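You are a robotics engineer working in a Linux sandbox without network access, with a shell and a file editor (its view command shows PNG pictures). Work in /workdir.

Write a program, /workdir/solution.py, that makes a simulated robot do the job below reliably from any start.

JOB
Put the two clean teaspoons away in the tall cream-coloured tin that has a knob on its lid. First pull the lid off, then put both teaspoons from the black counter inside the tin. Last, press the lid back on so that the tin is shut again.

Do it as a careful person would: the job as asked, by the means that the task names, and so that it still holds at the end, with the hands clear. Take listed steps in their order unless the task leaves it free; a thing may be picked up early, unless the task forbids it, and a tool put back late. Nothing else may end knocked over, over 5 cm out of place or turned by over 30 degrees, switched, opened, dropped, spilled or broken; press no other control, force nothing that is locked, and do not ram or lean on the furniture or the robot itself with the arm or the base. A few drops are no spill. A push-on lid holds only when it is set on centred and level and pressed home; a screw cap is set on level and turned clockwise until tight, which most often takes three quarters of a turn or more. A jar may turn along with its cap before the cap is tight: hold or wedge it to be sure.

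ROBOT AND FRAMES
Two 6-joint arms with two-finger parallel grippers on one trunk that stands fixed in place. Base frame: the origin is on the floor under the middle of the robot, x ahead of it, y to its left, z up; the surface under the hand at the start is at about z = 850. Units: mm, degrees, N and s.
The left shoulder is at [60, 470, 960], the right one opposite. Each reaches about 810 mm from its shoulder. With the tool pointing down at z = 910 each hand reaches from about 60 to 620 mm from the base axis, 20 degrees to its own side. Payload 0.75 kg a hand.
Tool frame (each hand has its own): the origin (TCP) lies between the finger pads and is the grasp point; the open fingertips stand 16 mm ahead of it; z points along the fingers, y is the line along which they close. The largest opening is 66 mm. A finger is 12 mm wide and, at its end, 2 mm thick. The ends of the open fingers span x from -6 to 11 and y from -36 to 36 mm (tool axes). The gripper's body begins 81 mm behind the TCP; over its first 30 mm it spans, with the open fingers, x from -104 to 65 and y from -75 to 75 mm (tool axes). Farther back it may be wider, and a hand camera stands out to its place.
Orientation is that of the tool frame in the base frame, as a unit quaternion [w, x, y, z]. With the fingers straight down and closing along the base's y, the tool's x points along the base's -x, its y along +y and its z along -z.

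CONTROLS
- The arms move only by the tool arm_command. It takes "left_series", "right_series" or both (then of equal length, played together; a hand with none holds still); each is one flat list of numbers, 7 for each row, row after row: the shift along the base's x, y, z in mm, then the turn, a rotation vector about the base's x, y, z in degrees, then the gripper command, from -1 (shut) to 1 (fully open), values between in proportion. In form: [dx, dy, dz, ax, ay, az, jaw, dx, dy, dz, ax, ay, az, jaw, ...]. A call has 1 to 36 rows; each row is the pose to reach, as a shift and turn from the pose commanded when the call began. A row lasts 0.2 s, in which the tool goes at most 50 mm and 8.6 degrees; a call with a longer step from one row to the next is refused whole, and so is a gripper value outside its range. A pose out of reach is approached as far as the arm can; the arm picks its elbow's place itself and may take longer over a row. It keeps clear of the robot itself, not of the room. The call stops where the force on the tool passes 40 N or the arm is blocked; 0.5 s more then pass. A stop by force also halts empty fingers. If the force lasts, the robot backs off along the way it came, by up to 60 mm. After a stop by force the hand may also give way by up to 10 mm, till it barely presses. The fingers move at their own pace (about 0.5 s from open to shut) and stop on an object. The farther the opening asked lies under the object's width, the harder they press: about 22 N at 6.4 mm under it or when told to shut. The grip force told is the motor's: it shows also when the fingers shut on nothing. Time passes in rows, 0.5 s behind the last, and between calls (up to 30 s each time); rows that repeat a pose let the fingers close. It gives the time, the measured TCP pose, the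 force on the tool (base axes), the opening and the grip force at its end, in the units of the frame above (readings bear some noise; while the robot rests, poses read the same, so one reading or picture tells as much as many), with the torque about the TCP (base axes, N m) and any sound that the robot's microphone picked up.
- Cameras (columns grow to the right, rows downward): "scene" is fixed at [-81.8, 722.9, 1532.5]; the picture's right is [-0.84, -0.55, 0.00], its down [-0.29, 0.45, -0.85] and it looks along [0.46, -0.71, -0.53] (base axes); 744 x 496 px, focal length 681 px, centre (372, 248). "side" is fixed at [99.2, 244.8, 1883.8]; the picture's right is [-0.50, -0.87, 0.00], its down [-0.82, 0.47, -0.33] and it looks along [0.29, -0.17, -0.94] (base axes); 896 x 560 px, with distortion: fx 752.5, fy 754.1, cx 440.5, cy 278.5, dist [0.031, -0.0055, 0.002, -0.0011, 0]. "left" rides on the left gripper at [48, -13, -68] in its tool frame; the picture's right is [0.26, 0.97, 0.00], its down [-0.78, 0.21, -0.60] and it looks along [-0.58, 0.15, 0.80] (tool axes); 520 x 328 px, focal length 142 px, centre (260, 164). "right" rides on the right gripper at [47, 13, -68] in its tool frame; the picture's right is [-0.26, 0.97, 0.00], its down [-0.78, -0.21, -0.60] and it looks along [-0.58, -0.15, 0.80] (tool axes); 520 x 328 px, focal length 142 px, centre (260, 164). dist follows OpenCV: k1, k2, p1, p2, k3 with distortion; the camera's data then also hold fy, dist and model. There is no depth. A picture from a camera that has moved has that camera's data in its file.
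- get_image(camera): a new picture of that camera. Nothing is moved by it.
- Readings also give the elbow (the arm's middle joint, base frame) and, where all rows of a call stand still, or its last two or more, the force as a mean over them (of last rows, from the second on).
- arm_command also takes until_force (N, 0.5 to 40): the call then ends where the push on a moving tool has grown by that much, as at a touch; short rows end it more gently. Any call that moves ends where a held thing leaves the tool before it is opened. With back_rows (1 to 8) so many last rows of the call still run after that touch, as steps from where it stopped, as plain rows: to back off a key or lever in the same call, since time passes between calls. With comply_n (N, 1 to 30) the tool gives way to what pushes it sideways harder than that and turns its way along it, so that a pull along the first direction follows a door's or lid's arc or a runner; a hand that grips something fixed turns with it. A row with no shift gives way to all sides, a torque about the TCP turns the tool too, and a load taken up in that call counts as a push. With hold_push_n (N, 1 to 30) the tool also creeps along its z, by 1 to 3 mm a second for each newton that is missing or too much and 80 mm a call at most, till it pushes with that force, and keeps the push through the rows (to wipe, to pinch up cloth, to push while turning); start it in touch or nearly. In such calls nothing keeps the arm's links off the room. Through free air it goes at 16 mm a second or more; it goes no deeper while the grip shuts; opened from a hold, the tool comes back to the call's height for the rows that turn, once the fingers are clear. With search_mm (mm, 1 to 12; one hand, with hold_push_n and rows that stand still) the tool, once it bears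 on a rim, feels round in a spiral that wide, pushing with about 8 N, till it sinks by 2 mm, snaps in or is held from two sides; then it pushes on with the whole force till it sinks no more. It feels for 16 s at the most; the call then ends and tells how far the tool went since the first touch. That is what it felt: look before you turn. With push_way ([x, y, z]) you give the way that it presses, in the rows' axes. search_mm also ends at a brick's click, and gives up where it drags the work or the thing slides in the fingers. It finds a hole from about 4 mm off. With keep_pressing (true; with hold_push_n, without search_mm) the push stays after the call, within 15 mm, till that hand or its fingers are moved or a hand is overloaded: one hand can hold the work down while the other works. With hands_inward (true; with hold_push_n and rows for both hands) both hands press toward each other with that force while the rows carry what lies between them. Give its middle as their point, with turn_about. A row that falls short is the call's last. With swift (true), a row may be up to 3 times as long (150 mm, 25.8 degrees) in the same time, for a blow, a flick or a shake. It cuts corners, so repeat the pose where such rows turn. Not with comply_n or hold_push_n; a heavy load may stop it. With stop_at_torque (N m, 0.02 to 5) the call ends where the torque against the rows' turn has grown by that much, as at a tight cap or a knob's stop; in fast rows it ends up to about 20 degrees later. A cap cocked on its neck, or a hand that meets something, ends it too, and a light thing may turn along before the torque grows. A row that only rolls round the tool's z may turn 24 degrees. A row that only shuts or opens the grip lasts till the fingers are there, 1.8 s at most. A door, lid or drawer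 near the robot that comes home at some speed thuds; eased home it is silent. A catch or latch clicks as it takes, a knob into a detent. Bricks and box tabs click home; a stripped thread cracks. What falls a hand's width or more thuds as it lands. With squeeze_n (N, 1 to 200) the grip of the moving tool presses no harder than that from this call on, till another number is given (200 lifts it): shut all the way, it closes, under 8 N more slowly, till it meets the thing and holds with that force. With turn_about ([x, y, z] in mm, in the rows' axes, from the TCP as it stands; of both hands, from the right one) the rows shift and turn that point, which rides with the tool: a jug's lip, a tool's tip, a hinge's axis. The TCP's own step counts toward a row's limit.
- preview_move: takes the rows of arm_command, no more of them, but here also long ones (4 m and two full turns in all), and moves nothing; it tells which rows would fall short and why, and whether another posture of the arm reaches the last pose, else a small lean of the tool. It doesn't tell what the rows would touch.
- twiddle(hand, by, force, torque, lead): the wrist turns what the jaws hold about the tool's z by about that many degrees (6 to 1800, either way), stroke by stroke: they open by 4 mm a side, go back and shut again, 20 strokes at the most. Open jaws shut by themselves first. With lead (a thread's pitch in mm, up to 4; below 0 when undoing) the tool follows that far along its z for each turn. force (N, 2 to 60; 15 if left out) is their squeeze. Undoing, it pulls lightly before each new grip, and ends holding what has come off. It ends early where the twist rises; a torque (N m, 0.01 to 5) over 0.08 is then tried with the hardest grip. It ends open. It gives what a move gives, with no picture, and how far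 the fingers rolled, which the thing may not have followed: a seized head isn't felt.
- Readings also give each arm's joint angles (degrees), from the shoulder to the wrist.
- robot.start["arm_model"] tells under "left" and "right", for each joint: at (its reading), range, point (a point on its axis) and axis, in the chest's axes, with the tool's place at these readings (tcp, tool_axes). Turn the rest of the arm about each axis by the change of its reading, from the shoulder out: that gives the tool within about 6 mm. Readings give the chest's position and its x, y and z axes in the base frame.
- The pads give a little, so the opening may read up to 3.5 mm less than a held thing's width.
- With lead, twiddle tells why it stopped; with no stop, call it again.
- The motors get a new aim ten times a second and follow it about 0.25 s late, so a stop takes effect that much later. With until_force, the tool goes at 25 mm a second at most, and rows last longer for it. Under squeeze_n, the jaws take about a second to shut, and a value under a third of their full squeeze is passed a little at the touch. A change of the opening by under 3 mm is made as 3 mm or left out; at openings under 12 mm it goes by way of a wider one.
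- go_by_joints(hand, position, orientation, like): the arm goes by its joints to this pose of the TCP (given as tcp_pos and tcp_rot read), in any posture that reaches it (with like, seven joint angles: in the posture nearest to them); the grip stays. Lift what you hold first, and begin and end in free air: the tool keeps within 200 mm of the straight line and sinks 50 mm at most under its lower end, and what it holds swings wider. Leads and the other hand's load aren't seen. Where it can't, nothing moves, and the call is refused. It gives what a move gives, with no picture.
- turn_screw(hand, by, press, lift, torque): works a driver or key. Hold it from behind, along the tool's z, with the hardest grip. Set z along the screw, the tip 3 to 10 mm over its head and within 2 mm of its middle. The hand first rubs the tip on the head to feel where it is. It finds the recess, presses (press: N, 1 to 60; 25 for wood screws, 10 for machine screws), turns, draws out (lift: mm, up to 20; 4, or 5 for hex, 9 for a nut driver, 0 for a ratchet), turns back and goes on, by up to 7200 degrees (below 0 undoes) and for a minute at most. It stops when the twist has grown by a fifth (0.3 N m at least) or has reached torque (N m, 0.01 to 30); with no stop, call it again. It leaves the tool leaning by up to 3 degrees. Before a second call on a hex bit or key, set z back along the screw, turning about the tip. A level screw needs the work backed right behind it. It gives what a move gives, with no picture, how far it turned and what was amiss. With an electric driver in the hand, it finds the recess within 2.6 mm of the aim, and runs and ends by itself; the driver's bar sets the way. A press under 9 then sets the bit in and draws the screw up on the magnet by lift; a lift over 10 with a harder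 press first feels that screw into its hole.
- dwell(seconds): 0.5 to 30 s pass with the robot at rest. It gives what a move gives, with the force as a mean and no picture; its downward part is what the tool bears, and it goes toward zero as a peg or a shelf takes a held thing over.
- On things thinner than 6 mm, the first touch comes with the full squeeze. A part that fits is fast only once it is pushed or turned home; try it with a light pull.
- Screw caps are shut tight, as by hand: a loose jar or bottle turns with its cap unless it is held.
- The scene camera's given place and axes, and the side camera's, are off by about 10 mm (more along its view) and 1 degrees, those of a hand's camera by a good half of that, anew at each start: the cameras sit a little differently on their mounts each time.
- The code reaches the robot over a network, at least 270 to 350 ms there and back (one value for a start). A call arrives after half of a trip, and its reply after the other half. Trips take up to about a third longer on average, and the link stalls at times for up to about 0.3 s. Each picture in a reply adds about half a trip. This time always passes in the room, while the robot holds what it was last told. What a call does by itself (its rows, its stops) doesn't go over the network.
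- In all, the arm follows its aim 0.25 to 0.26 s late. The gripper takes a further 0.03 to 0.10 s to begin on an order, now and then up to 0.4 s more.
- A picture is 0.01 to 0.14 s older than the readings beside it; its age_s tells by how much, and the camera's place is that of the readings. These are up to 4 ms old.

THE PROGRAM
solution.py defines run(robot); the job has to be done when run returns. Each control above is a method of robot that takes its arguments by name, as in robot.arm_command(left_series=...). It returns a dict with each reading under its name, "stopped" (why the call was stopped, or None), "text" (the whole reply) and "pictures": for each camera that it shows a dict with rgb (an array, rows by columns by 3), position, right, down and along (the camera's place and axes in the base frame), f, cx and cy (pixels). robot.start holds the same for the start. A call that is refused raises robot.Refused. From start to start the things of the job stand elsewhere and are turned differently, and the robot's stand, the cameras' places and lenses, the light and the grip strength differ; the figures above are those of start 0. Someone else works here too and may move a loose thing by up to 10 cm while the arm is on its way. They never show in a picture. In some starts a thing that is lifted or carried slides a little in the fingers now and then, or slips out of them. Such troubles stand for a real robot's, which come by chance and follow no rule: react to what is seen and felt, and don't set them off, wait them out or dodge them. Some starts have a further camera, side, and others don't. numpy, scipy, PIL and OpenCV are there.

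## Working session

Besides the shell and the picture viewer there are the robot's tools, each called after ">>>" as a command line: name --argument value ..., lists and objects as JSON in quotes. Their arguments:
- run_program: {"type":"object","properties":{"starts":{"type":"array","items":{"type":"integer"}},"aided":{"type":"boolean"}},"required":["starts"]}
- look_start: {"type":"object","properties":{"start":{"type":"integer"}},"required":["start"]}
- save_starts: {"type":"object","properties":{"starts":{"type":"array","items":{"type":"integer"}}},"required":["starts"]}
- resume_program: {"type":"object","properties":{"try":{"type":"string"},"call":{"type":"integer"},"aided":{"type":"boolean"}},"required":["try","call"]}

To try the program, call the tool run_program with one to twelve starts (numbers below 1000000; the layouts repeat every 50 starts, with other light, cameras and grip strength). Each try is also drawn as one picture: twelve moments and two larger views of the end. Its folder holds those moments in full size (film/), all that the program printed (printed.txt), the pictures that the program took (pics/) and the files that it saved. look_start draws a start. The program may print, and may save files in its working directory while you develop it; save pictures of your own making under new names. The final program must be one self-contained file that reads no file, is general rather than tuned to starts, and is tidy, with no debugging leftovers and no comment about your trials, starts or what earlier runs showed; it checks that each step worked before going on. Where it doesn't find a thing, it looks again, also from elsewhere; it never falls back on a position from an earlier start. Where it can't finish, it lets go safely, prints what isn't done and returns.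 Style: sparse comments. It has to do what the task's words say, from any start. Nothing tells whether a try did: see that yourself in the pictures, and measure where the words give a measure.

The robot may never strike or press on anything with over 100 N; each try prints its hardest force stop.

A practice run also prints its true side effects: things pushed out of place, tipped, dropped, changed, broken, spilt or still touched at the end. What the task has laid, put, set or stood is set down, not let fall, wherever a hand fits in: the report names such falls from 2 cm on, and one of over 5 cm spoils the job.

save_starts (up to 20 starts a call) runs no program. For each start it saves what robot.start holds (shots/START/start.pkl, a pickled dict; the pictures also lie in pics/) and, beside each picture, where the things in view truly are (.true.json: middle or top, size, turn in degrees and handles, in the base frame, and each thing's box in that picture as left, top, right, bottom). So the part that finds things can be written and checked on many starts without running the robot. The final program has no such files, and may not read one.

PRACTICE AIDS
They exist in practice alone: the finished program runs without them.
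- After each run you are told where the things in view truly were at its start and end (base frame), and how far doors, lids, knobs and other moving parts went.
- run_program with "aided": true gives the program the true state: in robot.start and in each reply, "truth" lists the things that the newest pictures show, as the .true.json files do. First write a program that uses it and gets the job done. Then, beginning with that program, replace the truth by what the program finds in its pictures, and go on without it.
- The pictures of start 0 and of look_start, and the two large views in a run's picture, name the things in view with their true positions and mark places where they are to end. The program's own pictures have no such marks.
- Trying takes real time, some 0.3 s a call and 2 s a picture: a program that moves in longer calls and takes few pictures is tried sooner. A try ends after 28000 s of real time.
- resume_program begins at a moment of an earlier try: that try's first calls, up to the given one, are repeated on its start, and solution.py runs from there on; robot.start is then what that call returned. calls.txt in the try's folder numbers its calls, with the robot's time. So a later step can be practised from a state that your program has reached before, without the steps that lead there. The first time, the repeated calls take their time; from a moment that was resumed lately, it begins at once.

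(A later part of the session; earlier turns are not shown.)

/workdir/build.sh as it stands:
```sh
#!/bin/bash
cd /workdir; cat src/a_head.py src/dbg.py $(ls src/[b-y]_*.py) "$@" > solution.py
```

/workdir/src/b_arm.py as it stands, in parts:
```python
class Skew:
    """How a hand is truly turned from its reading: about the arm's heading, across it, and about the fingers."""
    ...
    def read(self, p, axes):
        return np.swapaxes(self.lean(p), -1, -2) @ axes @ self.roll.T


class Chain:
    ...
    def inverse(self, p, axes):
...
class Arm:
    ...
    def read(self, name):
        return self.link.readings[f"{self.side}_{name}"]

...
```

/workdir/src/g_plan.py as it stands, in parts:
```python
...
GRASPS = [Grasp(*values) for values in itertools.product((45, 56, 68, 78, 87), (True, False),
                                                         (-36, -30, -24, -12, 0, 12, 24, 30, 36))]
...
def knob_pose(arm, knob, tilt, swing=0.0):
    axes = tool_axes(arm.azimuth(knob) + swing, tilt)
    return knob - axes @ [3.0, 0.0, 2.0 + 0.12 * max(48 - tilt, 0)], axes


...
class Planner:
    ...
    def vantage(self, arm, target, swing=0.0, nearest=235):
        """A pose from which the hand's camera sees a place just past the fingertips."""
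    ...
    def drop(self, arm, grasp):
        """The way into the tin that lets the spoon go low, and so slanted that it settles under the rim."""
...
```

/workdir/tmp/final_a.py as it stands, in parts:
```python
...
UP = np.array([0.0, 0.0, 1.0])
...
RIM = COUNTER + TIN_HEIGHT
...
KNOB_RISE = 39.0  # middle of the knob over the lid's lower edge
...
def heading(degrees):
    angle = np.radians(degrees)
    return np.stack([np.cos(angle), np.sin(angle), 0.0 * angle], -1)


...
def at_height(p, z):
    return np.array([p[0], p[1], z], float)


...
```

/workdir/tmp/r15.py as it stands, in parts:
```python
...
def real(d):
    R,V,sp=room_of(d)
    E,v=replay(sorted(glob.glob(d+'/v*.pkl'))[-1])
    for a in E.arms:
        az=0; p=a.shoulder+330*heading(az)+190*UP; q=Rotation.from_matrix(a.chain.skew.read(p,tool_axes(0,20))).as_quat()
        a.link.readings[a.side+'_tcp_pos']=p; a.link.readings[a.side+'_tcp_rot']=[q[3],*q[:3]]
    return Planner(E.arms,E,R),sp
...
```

```bash
cd /workdir; cat > tmp/r27.py <<'E'
exec(open('/workdir/tmp/r15.py').read().split("if __name__=='__main__':\n    P")[0])
P,sp=real('runs/044_start329'); R=P.room; a=P.arms[0]; a.chain.skew=Skew(a.shoulder)
R.empty[:]=True; R.distance=None; R.lid=None
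for D in range(700,810,10):
    R.tin=at_height(a.shoulder+D*heading(-35),RIM)
    ds=[(round(d.cost),g.station,g.bowl_first,g.lean) for g in GRASPS if g.lean>=0 and (d:=P.drop(a,g))]
    try: v=P.vantage(a,R.tin-35*UP); v='ok'
    except Failure: v='none'
    print(D,len(ds),sorted(ds)[:3],v)
    for t in (60,63,66,69,72,75,78):
        q=[a.chain.inverse(*knob_pose(a,R.tin+(KNOB_RISE+r)*UP,t)) for r in (28,-14)]
        print('    ',t,[(round(x[2]) if x[2]==x[2] else None,round(x[4]*np.sign(np.cos(np.radians(x[3])))) if x[4]==x[4] else None) for x in q],end='')
    print()
E
python3 tmp/r27.py; cat tmp/r12.py | head -30; grep -n "HAND_BLOCKS" -A6 src/c_view.py | head -30; grep -n "def finger_hull" -A10 src/*.py
```

```text
700 49 [(41, 38, True, 36), (43, 45, True, 12), (44, 56, True, 12)] ok
     60 [(44, 28), (50, 21)]     63 [(48, 23), (53, 15)]     66 [(51, 17), (56, 10)]     69 [(54, 12), (59, 5)]     72 [(57, 6), (61, 0)]     75 [(59, 1), (63, -5)]     78 [(61, -4), (65, -10)]
710 49 [(41, 38, True, 36), (45, 45, True, 0), (45, 45, True, 36)] ok
     60 [(39, 30), (46, 23)]     63 [(43, 25), (49, 17)]     66 [(47, 19), (52, 12)]     69 [(50, 13), (55, 7)]     72 [(53, 8), (57, 2)]     75 [(55, 3), (59, -3)]     78 [(57, -2), (61, -8)]
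720 47 [(41, 38, True, 36), (45, 45, True, 0), (45, 45, True, 36)] ok
     60 [(33, 33), (41, 25)]     63 [(38, 27), (45, 19)]     66 [(42, 21), (48, 14)]     69 [(46, 15), (51, 9)]     72 [(49, 10), (53, 3)]     75 [(51, 5), (55, -2)]     78 [(54, 0), (57, -7)]
730 47 [(41, 38, True, 36), (45, 45, True, 36), (51, 45, True, 0)] ok
     60 [(26, 36), (35, 28)]     63 [(32, 29), (40, 22)]     66 [(37, 23), (43, 16)]     69 [(41, 18), (46, 11)]     72 [(44, 12), (49, 5)]     75 [(47, 7), (51, 0)]     78 [(49, 1), (53, -5)]
740 47 [(41, 38, True, 36), (45, 45, True, 36), (51, 45, True, 30)] ok
     60 [(17, 41), (29, 31)]     63 [(25, 33), (34, 24)]     66 [(31, 26), (38, 18)]     69 [(35, 20), (41, 13)]     72 [(39, 14), (44, 7)]     75 [(42, 9), (47, 2)]     78 [(45, 4), (49, -3)]
750 46 [(41, 38, True, 36), (45, 45, True, 36), (51, 45, True, 30)] ok
     60 [(None, None), (20, 35)]     63 [(14, 38), (27, 28)]     66 [(23, 30), (32, 21)]     69 [(29, 23), (36, 15)]     72 [(33, 17), (39, 10)]     75 [(37, 11), (42, 5)]     78 [(40, 6), (44, -1)]
760 43 [(41, 38, True, 36), (45, 45, True, 36), (51, 45, True, 30)] ok
     60 [(None, None), (None, None)]     63 [(None, None), (17, 32)]     66 [(10, 36), (24, 25)]     69 [(20, 27), (29, 19)]     72 [(26, 20), (33, 13)]     75 [(30, 14), (36, 7)]     78 [(34, 9), (39, 2)]
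770 43 [(41, 38, True, 36), (45, 45, True, 36), (51, 45, True, 30)] ok
     60 [(None, None), (None, None)]     63 [(None, None), (None, None)]     66 [(None, None), (13, 31)]     69 [(None, None), (21, 23)]     72 [(16, 25), (26, 16)]     75 [(22, 18), (30, 10)]     78 [(27, 12), (33, 5)]
780 40 [(39, 38, True, 36), (43, 45, True, 36), (51, 45, True, 30)] ok
     60 [(None, None), (None, None)]     63 [(None, None), (None, None)]     66 [(None, None), (None, None)]     69 [(None, None), (2, 32)]     72 [(None, None), (16, 21)]     75 [(9, 25), (21, 14)]     78 [(17, 17), (26, 8)]
790 38 [(44, 38, True, 36), (51, 45, True, 30), (53, 45, True, 36)] ok
     60 [(None, None), (None, None)]     63 [(None, None), (None, None)]     66 [(None, None), (None, None)]     69 [(None, None), (None, None)]     72 [(None, None), (None, None)]     75 [(None, None), (6, 22)]     78 [(None, None), (15, 14)]
800 38 [(51, 38, True, 36), (54, 45, True, 30), (54, 45, True, 36)] ok
     60 [(None, None), (None, None)]     63 [(None, None), (None, None)]     66 [(None, None), (None, None)]     69 [(None, None), (None, None)]     72 [(None, None), (None, None)]     75 [(None, None), (None, None)]     78 [(None, None), (None, None)]
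exec(open('/workdir/dev/load.py').read())
def room_of(d):
    R=Room(); V=[]; s=int(d.split('start')[1])%50; T=truth(s)
    sk={l.split()[1]:np.array(l.split('[')[1].strip(']\n').split(),float) for l in open(d+'/dbg.txt') if l.startswith('skew')}
    n=0
    for l in open(d+'/dbg.txt'):
        if l.startswith('skew'): break
        n+=l.startswith('  view')
    for f in sorted(glob.glob(d+'/v*.pkl'))[:n]:
        v=replay(f)[1]
        R.tin=at_height([t for t in T if t['name']=='tea canister'][0]['centre'],RIM)
        if v.tool is None:
            if v.name not in os.environ.get('FIX','scene side'): continue
            t=find_round(v,(SHUT_TIN,),RIM)
            if not t: print('no tin',v.name); continue
            ray=unit(t.origin-v.position); e=R.tin-t.origin; v.position=v.position+e-(e@ray)*ray
        else: v.unskew(Skew(np.array([60,470 if v.name=='left' else -470,960.]),sk[v.name]))
        R.carve(v); V.append(v)
    R.forget(R.tin,83)
    sp=sorted([Spoon(at_height(t['centre'],COUNTER),t['yaw']) for t in T if t['name']=='teaspoon'],key=lambda x:-x.middle[1])
    [R.forget(q,30) for x in sp for q in x.spine()]
    return R,V,sp
if __name__=='__main__':
  ims=[]
  for run in sys.argv[1:]:
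   for d in sorted(glob.glob(f'runs/{run}*')):
    R,V,sp=room_of(d); sh=sp[0].middle-[410,200,850]
    H=R.clutter().sum(2)*8; im=np.zeros((*H.shape,3),np.uint8); im[...,1]=np.clip(R.space*1.2,0,150); im[R.space>=88,2]=255; im[H>0]=np.stack([255+0*H,255-H*1.5,0*H],-1)[H>0]
    im=cv2.resize(im[::-1,::-1],None,fx=3,fy=3,interpolation=cv2.INTER_NEAREST); o=[]
    for c,r,h in (((330,0),37,110),((350,-360),45,46),((598,-412),60,90),((750,500),80,68)):
src/e_eye.py:5:def finger_hull(opening, side):
src/e_eye.py-6-    points = np.vstack([box([-2, 9], [-0.5, 2.5], [16.5]), box([-12, 15], [1.5, 15], [-10]),
src/e_eye.py-7-                        box([-23, 22], [4, 45], [-42]), box([-36, 27], [6, 52], [-81])])
src/e_eye.py-8-    return (points + [0.0, opening / 2, 0.0]) * [1.0, side, 1.0]
src/e_eye.py-9-
src/e_eye.py-10-
src/e_eye.py-11-# Convex blocks of the hand behind its fingers, in the tool frame.
src/e_eye.py-12-HAND_BLOCKS = [box([-42, 42], [-75, 75], [-81, -118]), box([30, 65], [-30, 30], [-66, -105]),
src/e_eye.py-13-               box([-108, -40], [-28, 28], [-96, -160]), box([-45, 45], [-45, 45], [-118, -235])]
src/e_eye.py-14-BALL = unit(np.delete(box(*[[-1, 0, 1]] * 3), 13, axis=0))
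src/e_eye.py-15-
```

```bash
cd /workdir; ./build.sh; cat dev/sum.sh; du -sh runs; df -h . | tail -1
```

```text
#!/bin/bash
# usage: sum.sh run  -> key lines of each start
for d in /workdir/runs/$1*; do echo "== $(basename $d)"; grep -h "${2:-^detour\|^carry\|TROUBLE\|LIDERR\|held spoon\|^stow\|!!\|tight}" $d/dbg.txt | sed 's/array(//g; s/  */ /g; s/\[ /[/g; s/Grasp(station=//; s/bowl_first=//; s/lean=//; s/held spoon \[[^]]*\]//; s/(the readings are.*//; s/None//g; s/near,side,up//; s/\(\.[0-9]\)[0-9]\+/\1/g' | cut -c1-130; done
6.7G	runs
/dev/vda        252G  8.4G   73G  11% /
```

>>> run_program --starts '[1012,1013,1014,1015,1016,1017,1018,1019,1020,1021,1022,1023]'

```text
start 1012: the program ran to its end; ended at 358 s after 183 calls; force stops 0; side effects: none; picture: runs/046_start1012/film.png
truly, at the start (base frame, mm): tea canister middle [606.0, -121.0, 917.0], turned 161.0 degrees; teaspoon middle [460.0, 200.0, 857.0], turned -90.0 degrees; teaspoon middle [480.0, -190.0, 857.0], turned -90.0 degrees; can of tomatoes middle [380.0, 0.0, 905.0], turned -90.0 degrees; lid middle [606.0, -121.0, 993.0], turned 161.0 degrees; ramekin middle [400.0, -360.0, 873.0], turned -90.0 degrees; garlic bulb middle [619.0, 519.0, 877.0], turned -90.0 degrees; garlic skin middle [608.0, 517.0, 866.0], turned -90.0 degrees; garlic skin middle [613.0, 506.0, 866.0], turned -90.0 degrees; garlic skin middle [628.0, 507.0, 866.0], turned -90.0 degrees
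truly, at the end (base frame, mm): tea canister middle [605.0, -123.0, 917.0], turned 160.0 degrees; teaspoon middle [605.0, -122.0, 904.0], turned -70.0 degrees; teaspoon middle [603.0, -123.0, 905.0], turned 4.0 degrees; ramekin middle [400.0, -360.0, 873.0], turned -90.0 degrees; kitchen scale middle [440.0, -580.0, 859.0], turned -90.0 degrees; kitchen scale tare button middle [354.0, -635.0, 869.0], slid to -0.0 (shut 0.0, open 2.0); garlic bulb middle [619.0, 519.0, 877.0], turned -90.0 degrees; garlic skin middle [613.0, 506.0, 866.0], turned -90.0 degrees; mortar middle [648.0, -412.0, 895.0], turned -90.0 degrees; garlic skin middle [628.0, 507.0, 866.0], turned -90.0 degrees; pestle middle [670.0, -620.0, 869.0], turned -65.0 degrees; lid middle [605.0, -123.0, 993.0], turned 161.0 degrees
truly, parts that move: kitchen scale tare button slides from 0 (shut) to 2 (open) mm: -0 at the start, -0 to -0 on the way, -0 at the end

start 1013: the program ran to its end; ended at 400 s after 208 calls; force stops 0; side effects: none; picture: runs/046_start1013/film.png
truly, at the start (base frame, mm): tea canister middle [629.0, 118.0, 917.0], turned -82.0 degrees; teaspoon middle [460.0, 200.0, 857.0], turned -90.0 degrees; teaspoon middle [480.0, -190.0, 857.0], turned -90.0 degrees; ramekin middle [400.0, -360.0, 873.0], turned -90.0 degrees; can of tomatoes middle [380.0, 0.0, 905.0], turned -90.0 degrees; kitchen scale tare button middle [354.0, -635.0, 869.0], slid to -0.0 (shut 0.0, open 2.0); kitchen scale middle [440.0, -580.0, 859.0], turned -90.0 degrees; lid middle [629.0, 118.0, 993.0], turned -82.0 degrees; mortar middle [648.0, -412.0, 895.0], turned -90.0 degrees
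truly, at the end (base frame, mm): tea canister middle [628.0, 120.0, 917.0], turned -84.0 degrees; teaspoon middle [633.0, 125.0, 906.0], turned 139.0 degrees; teaspoon middle [620.0, 98.0, 919.0], turned 62.0 degrees; ramekin middle [400.0, -360.0, 873.0], turned -90.0 degrees; kitchen scale middle [440.0, -580.0, 859.0], turned -90.0 degrees; kitchen scale tare button middle [354.0, -635.0, 869.0], slid to -0.0 (shut 0.0, open 2.0); garlic bulb middle [619.0, 519.0, 877.0], turned -90.0 degrees; garlic skin middle [608.0, 517.0, 866.0], turned -90.0 degrees; garlic skin middle [613.0, 506.0, 866.0], turned -90.0 degrees; mortar middle [648.0, -412.0, 895.0], turned -90.0 degrees; garlic skin middle [628.0, 507.0, 866.0], turned -90.0 degrees; pestle middle [670.0, -620.0, 869.0], turned -65.0 degrees
truly, parts that move: kitchen scale tare button slides from 0 (shut) to 2 (open) mm: -0 at the start, -0 to -0 on the way, -0 at the end
  no snap 188

start 1014: the program ran to its end; ended at 375 s after 188 calls; force stops 0; side effects: none; picture: runs/046_start1014/film.png
truly, at the start (base frame, mm): tea canister middle [495.0, -83.0, 917.0], turned -89.0 degrees; teaspoon middle [410.0, 150.0, 857.0], turned -90.0 degrees; teaspoon middle [430.0, -240.0, 857.0], turned -90.0 degrees; can of tomatoes middle [330.0, -50.0, 905.0], turned -90.0 degrees; lid middle [495.0, -83.0, 993.0], turned -89.0 degrees; ramekin middle [350.0, -410.0, 873.0], turned -90.0 degrees
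truly, at the end (base frame, mm): tea canister middle [497.0, -84.0, 917.0], turned -90.0 degrees; teaspoon middle [508.0, -80.0, 910.0], turned 119.0 degrees; teaspoon middle [509.0, -74.0, 917.0], turned -139.0 degrees; ramekin middle [350.0, -410.0, 873.0], turned -90.0 degrees; mortar middle [598.0, -462.0, 895.0], turned -90.0 degrees; kitchen scale middle [390.0, -630.0, 859.0], turned -90.0 degrees; kitchen scale tare button middle [304.0, -685.0, 869.0], slid to -0.0 (shut 0.0, open 2.0); pestle middle [620.0, -670.0, 869.0], turned -65.0 degrees; lid middle [497.0, -84.0, 993.0], turned -89.0 degrees
truly, parts that move: kitchen scale tare button slides from 0 (shut) to 2 (open) mm: -0 at the start, -0 to -0 on the way, -0 at the end

start 1015: the program ran to its end; ended at 473 s after 240 calls; force stops 0; side effects: none; picture: runs/046_start1015/film.png
truly, at the start (base frame, mm): tea canister middle [564.0, 19.0, 917.0], turned 85.0 degrees; teaspoon middle [410.0, 250.0, 857.0], turned -90.0 degrees; teaspoon middle [430.0, -140.0, 857.0], turned -90.0 degrees; can of tomatoes middle [330.0, 50.0, 905.0], turned -90.0 degrees; lid middle [564.0, 19.0, 993.0], turned 85.0 degrees; ramekin middle [350.0, -310.0, 873.0], turned -90.0 degrees
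truly, at the end (base frame, mm): tea canister middle [613.0, -53.0, 917.0], turned 80.0 degrees; teaspoon middle [616.0, -49.0, 905.0], turned -51.0 degrees; teaspoon middle [621.0, -46.0, 914.0], turned -156.0 degrees; kitchen scale middle [390.0, -530.0, 859.0], turned -90.0 degrees; ramekin middle [350.0, -310.0, 873.0], turned -90.0 degrees; garlic bulb middle [569.0, 569.0, 877.0], turned -90.0 degrees; garlic skin middle [563.0, 556.0, 866.0], turned -90.0 degrees; mortar middle [598.0, -362.0, 895.0], turned -90.0 degrees; garlic skin middle [578.0, 557.0, 866.0], turned -90.0 degrees; pestle middle [620.0, -570.0, 869.0], turned -65.0 degrees
truly, parts that move: dial turns from 0 (shut) to 355 (open) degrees: 0 at the start, 0 to 0 on the way, 0 at the end

start 1016: the program ran to its end; ended at 337 s after 187 calls; force stops 0; side effects: none; picture: runs/046_start1016/film.png
truly, at the start (base frame, mm): tea canister middle [584.0, 79.0, 917.0], turned 95.0 degrees; teaspoon middle [460.0, 200.0, 857.0], turned -90.0 degrees; teaspoon middle [480.0, -190.0, 857.0], turned -90.0 degrees; can of tomatoes middle [380.0, 0.0, 905.0], turned -90.0 degrees; lid middle [584.0, 79.0, 993.0], turned 95.0 degrees; ramekin middle [400.0, -360.0, 873.0], turned -90.0 degrees
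truly, at the end (base frame, mm): tea canister middle [586.0, 78.0, 917.0], turned 101.0 degrees; teaspoon middle [599.0, 80.0, 913.0], turned 138.0 degrees; teaspoon middle [587.0, 78.0, 906.0], turned -131.0 degrees; ramekin middle [400.0, -360.0, 873.0], turned -90.0 degrees; kitchen scale middle [440.0, -580.0, 859.0], turned -90.0 degrees; kitchen scale tare button middle [354.0, -635.0, 869.0], slid to -0.0 (shut 0.0, open 2.0); garlic bulb middle [619.0, 519.0, 877.0], turned -90.0 degrees; garlic skin middle [608.0, 517.0, 866.0], turned -90.0 degrees; garlic skin middle [613.0, 506.0, 866.0], turned -90.0 degrees; mortar middle [648.0, -412.0, 895.0], turned -90.0 degrees; garlic skin middle [628.0, 507.0, 866.0], turned -90.0 degrees; pestle middle [670.0, -620.0, 869.0], turned -65.0 degrees
truly, parts that move: kitchen scale tare button slides from 0 (shut) to 2 (open) mm: -0 at the start, -0 to -0 on the way, -0 at the end

start 1017: the program ran to its end; ended at 433 s after 220 calls; force stops 0; side effects: none; picture: runs/046_start1017/film.png
truly, at the start (base frame, mm): tea canister middle [645.0, 152.0, 917.0], turned -150.0 degrees; teaspoon middle [460.0, 250.0, 857.0], turned -90.0 degrees; teaspoon middle [480.0, -140.0, 857.0], turned -90.0 degrees; kitchen scale tare button middle [354.0, -585.0, 869.0], slid to -0.0 (shut 0.0, open 2.0); can of tomatoes middle [380.0, 50.0, 905.0], turned -90.0 degrees; kitchen scale middle [440.0, -530.0, 859.0], turned -90.0 degrees; ramekin middle [400.0, -310.0, 873.0], turned -90.0 degrees; lid middle [645.0, 152.0, 993.0], turned -150.0 degrees; mortar middle [648.0, -362.0, 895.0], turned -90.0 degrees
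truly, at the end (base frame, mm): tea canister middle [645.0, 154.0, 917.0], turned -152.0 degrees; teaspoon middle [648.0, 158.0, 906.0], turned 149.0 degrees; teaspoon middle [639.0, 132.0, 918.0], turned 102.0 degrees; kitchen scale middle [440.0, -530.0, 859.0], turned -90.0 degrees; kitchen scale tare button middle [354.0, -585.0, 869.0], slid to -0.0 (shut 0.0, open 2.0); ramekin middle [400.0, -310.0, 873.0], turned -90.0 degrees; garlic skin middle [613.0, 556.0, 866.0], turned -90.0 degrees; mortar middle [648.0, -362.0, 895.0], turned -90.0 degrees; garlic skin middle [628.0, 557.0, 866.0], turned -90.0 degrees; pestle middle [670.0, -570.0, 869.0], turned -65.0 degrees; lid middle [645.0, 154.0, 993.0], turned -150.0 degrees
truly, parts that move: kitchen scale tare button slides from 0 (shut) to 2 (open) mm: -0 at the start, -0 to -0 on the way, -0 at the end

start 1018: the program ran to its end; ended at 360 s after 181 calls; force stops 0; side effects: none; picture: runs/046_start1018/film.png
truly, at the start (base frame, mm): tea canister middle [502.0, 58.0, 917.0], turned -158.0 degrees; teaspoon middle [460.0, 250.0, 857.0], turned -90.0 degrees; teaspoon middle [480.0, -140.0, 857.0], turned -90.0 degrees; lid middle [502.0, 58.0, 993.0], turned -158.0 degrees; kitchen scale tare button middle [354.0, -585.0, 869.0], slid to -0.0 (shut 0.0, open 2.0); can of tomatoes middle [380.0, 50.0, 905.0], turned -90.0 degrees; kitchen scale middle [440.0, -530.0, 859.0], turned -90.0 degrees; ramekin middle [400.0, -310.0, 873.0], turned -90.0 degrees
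truly, at the end (base frame, mm): tea canister middle [502.0, 58.0, 917.0], turned -155.0 degrees; teaspoon middle [506.0, 64.0, 907.0], turned 141.0 degrees; teaspoon middle [500.0, 59.0, 907.0], turned -112.0 degrees; kitchen scale middle [440.0, -530.0, 859.0], turned -90.0 degrees; kitchen scale tare button middle [354.0, -585.0, 869.0], slid to -0.0 (shut 0.0, open 2.0); ramekin middle [400.0, -310.0, 873.0], turned -90.0 degrees; garlic bulb middle [619.0, 569.0, 877.0], turned -90.0 degrees; garlic skin middle [608.0, 567.0, 866.0], turned -90.0 degrees; garlic skin middle [613.0, 556.0, 866.0], turned -90.0 degrees; mortar middle [648.0, -362.0, 895.0], turned -90.0 degrees; garlic skin middle [628.0, 557.0, 866.0], turned -90.0 degrees; pestle middle [670.0, -570.0, 869.0], turned -65.0 degrees
truly, parts that move: kitchen scale tare button slides from 0 (shut) to 2 (open) mm: -0 at the start, -0 to -0 on the way, -0 at the end

start 1019: the program ran to its end; ended at 545 s after 287 calls; force stops 0; side effects: none; picture: runs/046_start1019/film.png
truly, at the start (base frame, mm): tea canister middle [481.0, 72.0, 917.0], turned 146.0 degrees; teaspoon middle [410.0, 250.0, 857.0], turned -90.0 degrees; teaspoon middle [430.0, -140.0, 857.0], turned -90.0 degrees; lid middle [481.0, 72.0, 993.0], turned 146.0 degrees; can of tomatoes middle [330.0, 50.0, 905.0], turned -90.0 degrees; ramekin middle [350.0, -310.0, 873.0], turned -90.0 degrees
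truly, at the end (base frame, mm): tea canister middle [481.0, 71.0, 917.0], turned 145.0 degrees; teaspoon middle [487.0, 77.0, 907.0], turned 132.0 degrees; teaspoon middle [477.0, 73.0, 906.0], turned -117.0 degrees; kitchen scale middle [390.0, -530.0, 859.0], turned -90.0 degrees; ramekin middle [350.0, -310.0, 873.0], turned -90.0 degrees; mortar middle [598.0, -362.0, 895.0], turned -90.0 degrees; pestle middle [620.0, -570.0, 869.0], turned -65.0 degrees; lid middle [481.0, 71.0, 993.0], turned 175.0 degrees
truly, parts that move: dial turns from 0 (shut) to 355 (open) degrees: 0 at the start, 0 to 0 on the way, 0 at the end
  trouble: close_tin 163 something slipped out of the left hand
  trouble: close_tin 214 something slipped out of the left hand

start 1020: the program ran to its end; ended at 559 s after 287 calls; force stops 0; side effects: none; picture: runs/046_start1020/film.png
truly, at the start (base frame, mm): tea canister middle [574.0, 12.0, 917.0], turned 167.0 degrees; teaspoon middle [410.0, 250.0, 857.0], turned -90.0 degrees; teaspoon middle [430.0, -140.0, 857.0], turned -90.0 degrees; can of tomatoes middle [330.0, 50.0, 905.0], turned -90.0 degrees; lid middle [574.0, 12.0, 993.0], turned 167.0 degrees; ramekin middle [350.0, -310.0, 873.0], turned -90.0 degrees
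truly, at the end (base frame, mm): tea canister middle [573.0, 14.0, 917.0], turned 167.0 degrees; teaspoon middle [582.0, 4.0, 916.0], turned 136.0 degrees; teaspoon middle [572.0, 16.0, 906.0], turned -158.0 degrees; kitchen scale middle [390.0, -530.0, 859.0], turned -90.0 degrees; ramekin middle [350.0, -310.0, 873.0], turned -90.0 degrees; garlic bulb middle [569.0, 569.0, 877.0], turned -90.0 degrees; mortar middle [598.0, -362.0, 895.0], turned -90.0 degrees; garlic skin middle [558.0, 567.0, 866.0], turned -90.0 degrees; garlic skin middle [563.0, 556.0, 866.0], turned -90.0 degrees; garlic skin middle [578.0, 557.0, 866.0], turned -90.0 degrees; garlic skin middle [579.0, 574.0, 866.0], turned -90.0 degrees; pestle middle [620.0, -570.0, 869.0], turned -65.0 degrees
truly, parts that move: kitchen scale tare button slides from 0 (shut) to 2 (open) mm: -0 at the start, -0 to -0 on the way, -0 at the end; dial turns from 0 (shut) to 355 (open) degrees: 0 at the start, 0 to 0 on the way, 0 at the end
  trouble: stow_spoon 128 something slipped out of the right hand
  trouble: stow_spoon 178 something slipped out of the right hand

start 1021: the program ran to its end; ended at 491 s after 229 calls; force stops 0; side effects: none; picture: runs/046_start1021/film.png
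truly, at the start (base frame, mm): tea canister middle [571.0, -12.0, 917.0], turned 112.0 degrees; teaspoon middle [410.0, 250.0, 857.0], turned -90.0 degrees; teaspoon middle [430.0, -140.0, 857.0], turned -90.0 degrees; can of tomatoes middle [330.0, 50.0, 905.0], turned -90.0 degrees; lid middle [571.0, -12.0, 993.0], turned 112.0 degrees; ramekin middle [350.0, -310.0, 873.0], turned -90.0 degrees
truly, at the end (base frame, mm): tea canister middle [568.0, -11.0, 917.0], turned 110.0 degrees; teaspoon middle [567.0, -11.0, 906.0], turned 117.0 degrees; teaspoon middle [579.0, -8.0, 914.0], turned -141.0 degrees; kitchen scale middle [390.0, -530.0, 859.0], turned -90.0 degrees; ramekin middle [350.0, -310.0, 873.0], turned -90.0 degrees; garlic bulb middle [569.0, 569.0, 877.0], turned -90.0 degrees; mortar middle [598.0, -362.0, 895.0], turned -90.0 degrees; garlic skin middle [558.0, 566.0, 866.0], turned -90.0 degrees; garlic skin middle [563.0, 555.0, 866.0], turned -90.0 degrees; garlic skin middle [579.0, 557.0, 866.0], turned -90.0 degrees; pestle middle [620.0, -570.0, 869.0], turned -65.0 degrees
truly, parts that move: dial turns from 0 (shut) to 355 (open) degrees: 0 at the start, 0 to 0 on the way, 0 at the end
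  trouble: stow_spoon 86 a teaspoon is not where it was

start 1022: the program ran to its end; ended at 367 s after 188 calls; force stops 2, the hardest at 40 N; side effects: none; picture: runs/046_start1022/film.png
truly, at the start (base frame, mm): tea canister middle [552.0, 24.0, 917.0], turned -13.0 degrees; teaspoon middle [460.0, 200.0, 857.0], turned -90.0 degrees; teaspoon middle [480.0, -190.0, 857.0], turned -90.0 degrees; can of tomatoes middle [380.0, 0.0, 905.0], turned -90.0 degrees; lid middle [552.0, 24.0, 993.0], turned -13.0 degrees; ramekin middle [400.0, -360.0, 873.0], turned -90.0 degrees
truly, at the end (base frame, mm): tea canister middle [587.0, -49.0, 917.0], turned -14.0 degrees; teaspoon middle [590.0, -46.0, 907.0], turned -43.0 degrees; teaspoon middle [590.0, -51.0, 907.0], turned -125.0 degrees; ramekin middle [400.0, -360.0, 873.0], turned -90.0 degrees; kitchen scale middle [440.0, -580.0, 859.0], turned -90.0 degrees; kitchen scale tare button middle [354.0, -635.0, 869.0], slid to -0.0 (shut 0.0, open 2.0); garlic bulb middle [619.0, 519.0, 877.0], turned -90.0 degrees; mortar middle [648.0, -412.0, 895.0], turned -90.0 degrees; garlic skin middle [608.0, 517.0, 866.0], turned -90.0 degrees; garlic skin middle [613.0, 506.0, 866.0], turned -90.0 degrees; garlic skin middle [628.0, 507.0, 866.0], turned -90.0 degrees; pestle middle [670.0, -620.0, 869.0], turned -65.0 degrees
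truly, parts that move: kitchen scale tare button slides from 0 (shut) to 2 (open) mm: -0 at the start, -0 to -0 on the way, -0 at the end

start 1023: the program ran to its end; ended at 610 s after 292 calls; force stops 1, the hardest at 40 N; side effects: none; picture: runs/046_start1023/film.png
truly, at the start (base frame, mm): tea canister middle [600.0, 23.0, 917.0], turned 41.0 degrees; teaspoon middle [410.0, 250.0, 857.0], turned -90.0 degrees; teaspoon middle [430.0, -140.0, 857.0], turned -90.0 degrees; can of tomatoes middle [330.0, 50.0, 905.0], turned -90.0 degrees; ramekin middle [350.0, -310.0, 873.0], turned -90.0 degrees; lid middle [600.0, 23.0, 993.0], turned 41.0 degrees
truly, at the end (base frame, mm): tea canister middle [599.0, 24.0, 917.0], turned 41.0 degrees; teaspoon middle [595.0, 21.0, 906.0], turned 124.0 degrees; teaspoon middle [601.0, 21.0, 906.0], turned -142.0 degrees; kitchen scale middle [390.0, -530.0, 859.0], turned -90.0 degrees; kitchen scale tare button middle [304.0, -585.0, 869.0], slid to -0.0 (shut 0.0, open 2.0); ramekin middle [350.0, -310.0, 873.0], turned -90.0 degrees; mortar middle [598.0, -362.0, 895.0], turned -90.0 degrees; pestle middle [620.0, -570.0, 869.0], turned -65.0 degrees
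truly, parts that move: kitchen scale tare button slides from 0 (shut) to 2 (open) mm: -0 at the start, -0 to -0 on the way, -0 at the end; dial turns from 0 (shut) to 355 (open) degrees: 0 at the start, 0 to 0 on the way, 0 at the end
  trouble: stow_spoon 90 a teaspoon is not where it was
  trouble: stow_spoon 191 the left arm was stopped
```

```bash
cd /workdir; dev/sum.sh 046_start1022; dev/sum.sh 046_start1023; dev/sum.sh 046_start1015; dev/sum.sh 046_start1013 'hook\|!!\|carry'; for d in runs/046*; do echo -n "$(basename $d): "; grep -h '!!' $d/dbg.txt | grep -o 'pop\|snap\|thud' | tr '\n' ' '; echo; done
```

```text
== 046_start1022
carry left [656. 208. 850.] 48 0 20.1
 !! pop 
 tight route -3.6 [99.0, 72.0, 80.0, 97.0, 19.0, 76.0, 29.0, 59.0, 42.0]
stow left 45, True, 36) 45.1
stow right 45, True, 0) 43.9
carry left [646.2 197.2 850. ] 60 -15 90.7
 !!  stopped in row 3 (left hand): the force on the tool passed its limit at 40 N 
 !!  stopped in row 2 (left hand): the force on the tool passed its limit at 40 N 
 !! snap 
== 046_start1023
carry left [608. 184. 850.] 60 -15 36.7
 !! pop 
 tight route -3.2 [99.0, 99.0, 70.0, 80.0, 25.0, 99.0, 31.0, 58.0, 48.0]
stow left 45, True, 0) 45.1
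TROUBLE stow_spoon a teaspoon is not where it was
stow right 45, True, 0) 50.7
stow left 45, True, 12) 43.0
 !!  stopped in row 2 (left hand): the force on the tool passed its limit at 40 N 
TROUBLE stow_spoon the left arm was stopped
stow left 45, True, 0) 45.1
 tight route -7.0 [99.0, 99.0, 73.0, 99.0, 27.0, 99.0, 72.0, 99.0, 17.0]
carry left [607.8 181.3 850. ] 60 -15 20.2
 tight route -1.6 [99.0, 99.0, 64.0, 73.0, 22.0, 99.0, 31.0, 52.0, 45.0]
 !! snap 
== 046_start1015
carry left [632. 160. 850.] 51 -15 22.9
 !! pop 
 tight route -0.4 [99.0, 99.0, 59.0, 95.0, 17.0, 99.0, 33.0, 59.0, 40.0]
stow left 45, True, 36) 45.1
stow right 45, True, 12) 38.1
carry right [498.8 34.7 850. ] 60 15 88.1
 !! snap 
== 046_start1013
carry left [656. 328. 850.] 48 -15 23.5
 !! pop 
carry left [655.5 325. 850. ] 48 -15 2.2
 hook 180
 hook 90
 !! snap 
 !! pop 
 !! snap 
046_start1012: pop snap 
046_start1013: pop snap pop snap 
046_start1014: snap 
046_start1015: pop snap 
046_start1016: pop thud snap 
046_start1017: pop snap 
046_start1018: pop snap 
046_start1019: pop snap 
046_start1020: pop snap 
046_start1021: pop snap 
046_start1022: pop snap 
046_start1023: pop snap 
```

```bash
cd /workdir; grep -n -B14 -A12 'stopped in row' runs/046_start1023/dbg.txt | sed 's/  */ /g' | cut -c1-190; echo ------; grep -n -A26 'hook' runs/046_start1022/dbg.txt | sed 's/  */ /g' | cut -c1-170
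```

```text
199-[165] l move t=355.3 p=[356.5 299.9 868.3] err=[0.1 0.1 0.5] tilt=12.2 F=[1.0, -2.3, 7.2] w=32.0 e=[-0.13, -0.07, -0.22, -0.0, 0.44, 0.08]
200-[166] l move t=356.5 p=[356.8 300.1 865. ] err=[0.4 0.3 0.2] tilt=12.0 F=[2.9, 0.8, 11.3] w=32.0 e=[0.25, 0.01, -0.29, -0.16, 0.45, 0.16]
201-[167] l move t=357.8 p=[357.2 300.1 864.9] err=[0.8 0.3 3.1] tilt=12.0 F=[3.7, 2.0, 19.8] w=32.5 e=[0.24, -0.38, -0.44, 0.39, 0.83, -0.04]
202-[168] l move t=359.2 p=[357.6 300.1 865.2] err=[1.2 0.3 6.4] tilt=12.2 F=[4.6, 3.0, 27.4] w=33.0 e=[0.3, -0.93, -0.47, 0.37, 1.07, -0.28]
203-[169] l relax t=360.4 p=[357.1 300.1 865.4] err=None tilt=12.2 F=[1.8, -1.4, -1.3] w=32.5 e=[-0.09, 1.21, 0.48, 0.07, 0.26, -0.22]
204-[170] l grip t=361.9 p=[357.9 300.3 865.7] err=None tilt=12.4 F=[1.3, -0.4, -0.3] w=6.2 e=[0.06, 1.18, 0.48, -0.1, 0.15, 0.21]
205-[171] l move t=363.7 p=[356.4 300.5 891.4] err=[ 0. 0.7 -0.5] tilt=11.8 F=[-0.3, 0.9, -10.9] w=6.2 e=[0.1, 1.92, 0.97, 0.19, -0.26, 0.17]
206-[172] l move t=365.3 p=[342.1 309.5 937.1] err=[0.9 1. 0.2] tilt=12.0 F=[0.5, -1.5, -11.1] w=6.2 e=[-0.09, 1.78, 0.9, -0.07, -0.26, 0.39]
207- make way
208-[173] r travel t=368.8 p=[ 390.4 -469.9 1150.1] err=[ 0.4 -0.1 0. ] tilt=20.0 F=[13.2, 1.2, 7.9] w=66.0 e=[0.02, 1.66, -0.14, 0.24, -0.14, -0.34]
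209-[175] l travel t=378.1 p=[ 606.2 12.6 1095.6] err=[ 0.9 -0.3 -6.7] tilt=61.1 F=[-24.8, 21.3, -9.1] w=6.0 e=[0.12, 0.58, 0.43, 0.02, 0.94, -0.29]
210-[176] r travel t=381.5 p=[ 488.1 -90.6 1133.2] err=[-0.1 -1.3 -0.9] tilt=35.9 F=[-15.5, -14.5, -9.7] w=66.0 e=[-0.23, -0.04, 1.36, 0.04, 0.16, -0.0]
211- view 56 right [177]
212- drift [0.8 1.3 0. ] 1.0 1.0 55
213: !! None stopped in row 2 (left hand): the force on the tool passed its limit at 40 N (the readings are from after the stop); the commanded pose is now the measured one
214-[179] l sync t=384.5 p=[ 606.8 13.4 1096.8] err=[ 2.4 -2.3 -22.3] tilt=61.5 F=[-9.5, 6.5, -5.9] w=6.0 e=[-0.02, 1.58, 0.19, -0.02, 0.36, 0.09]
215-[181] l travel t=394.3 p=[359.9 294.6 938. ] err=[ 1.7 -0.4 1.4] tilt=12.4 F=[1.9, -0.7, 6.5] w=6.0 e=[0.06, 0.14, -0.38, -0.09, 0.47, 0.2]
216-[182] l move t=395.8 p=[373.7 285.7 901.6] err=[ 0.4 -0.4 0. ] tilt=11.8 F=[-10.8, 5.2, 1.7] w=6.0 e=[-0.02, 0.18, 0.59, 0.35, 0.4, -0.48]
217-[183] l move t=397.3 p=[373.1 286. 883.2] err=[-0.2 -0.1 0.6] tilt=12.1 F=[3.3, -1.7, 7.2] w=6.0 e=[-0.12, -0.13, 0.01, 0.24, 0.08, -0.09]
218-[184] l move t=398.9 p=[373.5 285.7 871.1] err=[ 0.2 -0.4 0.5] tilt=12.1 F=[2.9, -1.6, 6.5] w=6.0 e=[-0.14, -0.04, -0.08, 0.23, 0.09, -0.1]
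219-[185] l move t=400.2 p=[374.9 285.1 868.4] err=[ 1.6 -1. 0.8] tilt=12.2 F=[0.5, -1.5, 6.0] w=6.0 e=[-0.08, 0.04, -0.07, 0.09, -0.06, 0.16]
220-[186] l move t=401.4 p=[374. 285.6 865.2] err=[ 0.7 -0.5 0.6] tilt=12.2 F=[3.7, -2.2, 7.0] w=6.0 e=[-0.03, 0.12, -0.33, -0.07, 0.38, -0.25]
221-[187] l move t=402.6 p=[374.2 285.7 865. ] err=[ 0.9 -0.4 3.4] tilt=12.2 F=[4.4, -0.7, 19.0] w=6.2 e=[0.0, -0.27, -0.43, -0.06, 0.7, -0.31]
222-[188] l relax t=403.9 p=[374.4 285.4 865.2] err=None tilt=12.1 F=[-2.8, 1.9, -5.6] w=6.0 e=[-0.1, 1.35, 0.27, 0.26, 0.1, -0.34]
223-[189] l grip t=405.8 p=[374.5 285.2 865.5] err=None tilt=12.2 F=[-0.4, -0.7, -0.6] w=32.0 e=[-0.03, 1.33, 0.24, 0.03, 0.13, 0.12]
224-[190] l move t=407.6 p=[371.9 286.7 899.5] err=[-1.4 0.6 -2.1] tilt=12.0 F=[-2.0, 0.1, -10.9] w=32.0 e=[-0.04, 1.97, 1.13, -0.11, -0.64, 0.24]
225-[191] l move t=409.2 p=[357.7 294.5 935.1] err=[-0.5 -0.5 -1.5] tilt=12.0 F=[1.5, -2.1, -9.8] w=32.0 e=[-0.16, 2.16, 0.62, -0.05, -0.16, 0.22]
------
211: hook 90
212- !! None stopped in row 3 (left hand): the force on the tool passed its limit at 40 N (the readings are from after the stop); the commanded pose is now the measured o
213-[168] l sync t=332.6 p=[ 600.8 -26.4 1050.1] err=[ 1.8 -2.5 -26.4] tilt=59.3 F=[5.1, -5.3, 0.6] w=18.0 e=[-0.08, 2.14, -0.39, 0.33, 0.72, 0.05]
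214- !! None stopped in row 2 (left hand): the force on the tool passed its limit at 40 N (the readings are from after the stop); the commanded pose is now the measured o
215-[170] l sync t=335.2 p=[ 607.2 -18.8 1047.3] err=[ 2. -1. -25.4] tilt=60.4 F=[-4.7, 3.1, -3.2] w=18.0 e=[-0.02, 1.57, 0.63, 0.34, -0.03, 0.13]
216-[171] l move t=336.5 p=[ 609.8 -17.9 1060.4] err=[-0.5 -0.8 5.1] tilt=61.9 F=[-7.8, 5.2, -8.6] w=18.0 e=[-0.22, 3.1, 0.0, 0.86, 0.73, -0.91]
217-[172] l move t=337.9 p=[ 610.3 -16.9 1041.1] err=[-0. 0.2 -4.2] tilt=61.2 F=[31.5, -23.5, 4.8] w=18.0 e=[-0.06, 3.29, -0.27, -0.03, 0.57, 0.05]
218-[173] l move t=339.2 p=[ 609.9 -18.4 1047.6] err=[-0.4 -1.3 2.3] tilt=62.1 F=[14.5, -10.5, -2.3] w=18.0 e=[0.07, 3.21, 0.6, -0.02, 0.3, 0.29]
219-[174] l move t=340.4 p=[ 609.5 -16.8 1042.2] err=[-0.8 0.3 -3.1] tilt=61.3 F=[30.2, -23.7, 3.2] w=18.0 e=[-0.09, 3.08, 0.3, -0.18, -0.07, 0.4]
220-[175] l move t=341.7 p=[ 609.6 -16.5 1041.3] err=[-0.7 0.6 -4. ] tilt=61.3 F=[-16.0, 11.3, -2.2] w=18.0 e=[-0.1, 0.19, 1.53, -0.09, -0.24, -0.0]
221-[176] l move t=343.4 p=[ 609.6 -15.6 1031.2] err=[-0.7 1.5 -2.1] tilt=61.1 F=[19.7, -14.9, -0.7] w=18.0 e=[0.01, 3.06, 0.24, 0.16, 0.89, -0.08]
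222-[177] l move t=345.5 p=[ 598.7 -27.9 1032. ] err=[ 0. 1.6 -1.3] tilt=61.6 F=[13.1, -8.7, -2.7] w=18.0 e=[0.16, 3.03, 0.24, 0.7, 0.56, -0.75]
223-[178] l move t=347.5 p=[ 591.9 -36. 1024.7] err=[1.7 2.4 1.6] tilt=61.6 F=[14.2, -11.0, -2.7] w=18.0 e=[0.35, 2.93, 0.22, -0.19, 0.18, 0.27]
224-[179] l move t=349.0 p=[ 593.6 -35.8 1022.6] err=[-0.8 -1.7 0.5] tilt=61.7 F=[-4.3, 2.4, 2.4] w=18.0 e=[-0.22, 0.31, 0.92, -0.24, -0.12, 0.12]
225- !! snap None
226-[180] l move t=350.5 p=[ 594.8 -35.1 1015.5] err=[ 0.4 -1. -0.6] tilt=61.5 F=[8.7, -9.9, 8.3] w=18.0 e=[-0.18, 0.6, -0.44, 0.27, 0.32, -0.83]
227-[181] l grip t=352.2 p=[ 595. -33.9 1012.1] err=None tilt=61.3 F=[2.0, -2.3, 4.0] w=65.9 e=[-0.11, 0.51, 0.27, 0.26, -0.11, -0.58]
228-[182] l move t=354.1 p=[ 564.1 -3.9 1059.3] err=[1.5 0.4 3.2] tilt=61.6 F=[22.6, -18.9, 3.1] w=65.9 e=[0.14, 3.01, -0.53, -0.84, 0.5, 0.67]
229-[183] l travel t=356.2 p=[ 518.7 47.5 1058.3] err=[-0.4 1.3 0.9] tilt=44.2 F=[12.2, -11.1, -0.3] w=65.9 e=[0.06, 2.43, 0.53, -0.22, -0.51, 0.37]
230- view 57 left [184]
231- = tea [591.9 -38. 987.3] [ 1.1 -0.6] 0.98 189 []
232-[185] l grip t=358.1 p=[ 518.4 48.1 1058. ] err=None tilt=43.9 F=[7.7, -6.2, -2.0] w=65.9 e=[0.03, 2.46, 0.38, 0.05, -0.11, 0.15]
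233-[186] l travel t=362.0 p=[ 388.9 468.9 1153.9] err=[-1.3 -1.1 3.9] tilt=20.4 F=[12.3, 0.3, 9.0] w=65.9 e=[-0.43, 1.24, -0.21, 0.33, -0.06, -0.15]
234-[187] r grip t=363.3 p=[ 474.7 -149.7 1136.4] err=None tilt=36.1 F=[0.3, 0.6, 0.8] w=65.9 e=[-0.02, 1.16, 1.19, -0.07, -0.29, 0.03]
235-[188] r travel t=366.7 p=[ 391.4 -469.4 1145.2] err=[ 1.2 0.6 -4.8] tilt=19.4 F=[13.2, 1.5, 8.0] w=65.9 e=[0.24, 1.79, 0.9, 0.11, -0.65, -0.2]
```

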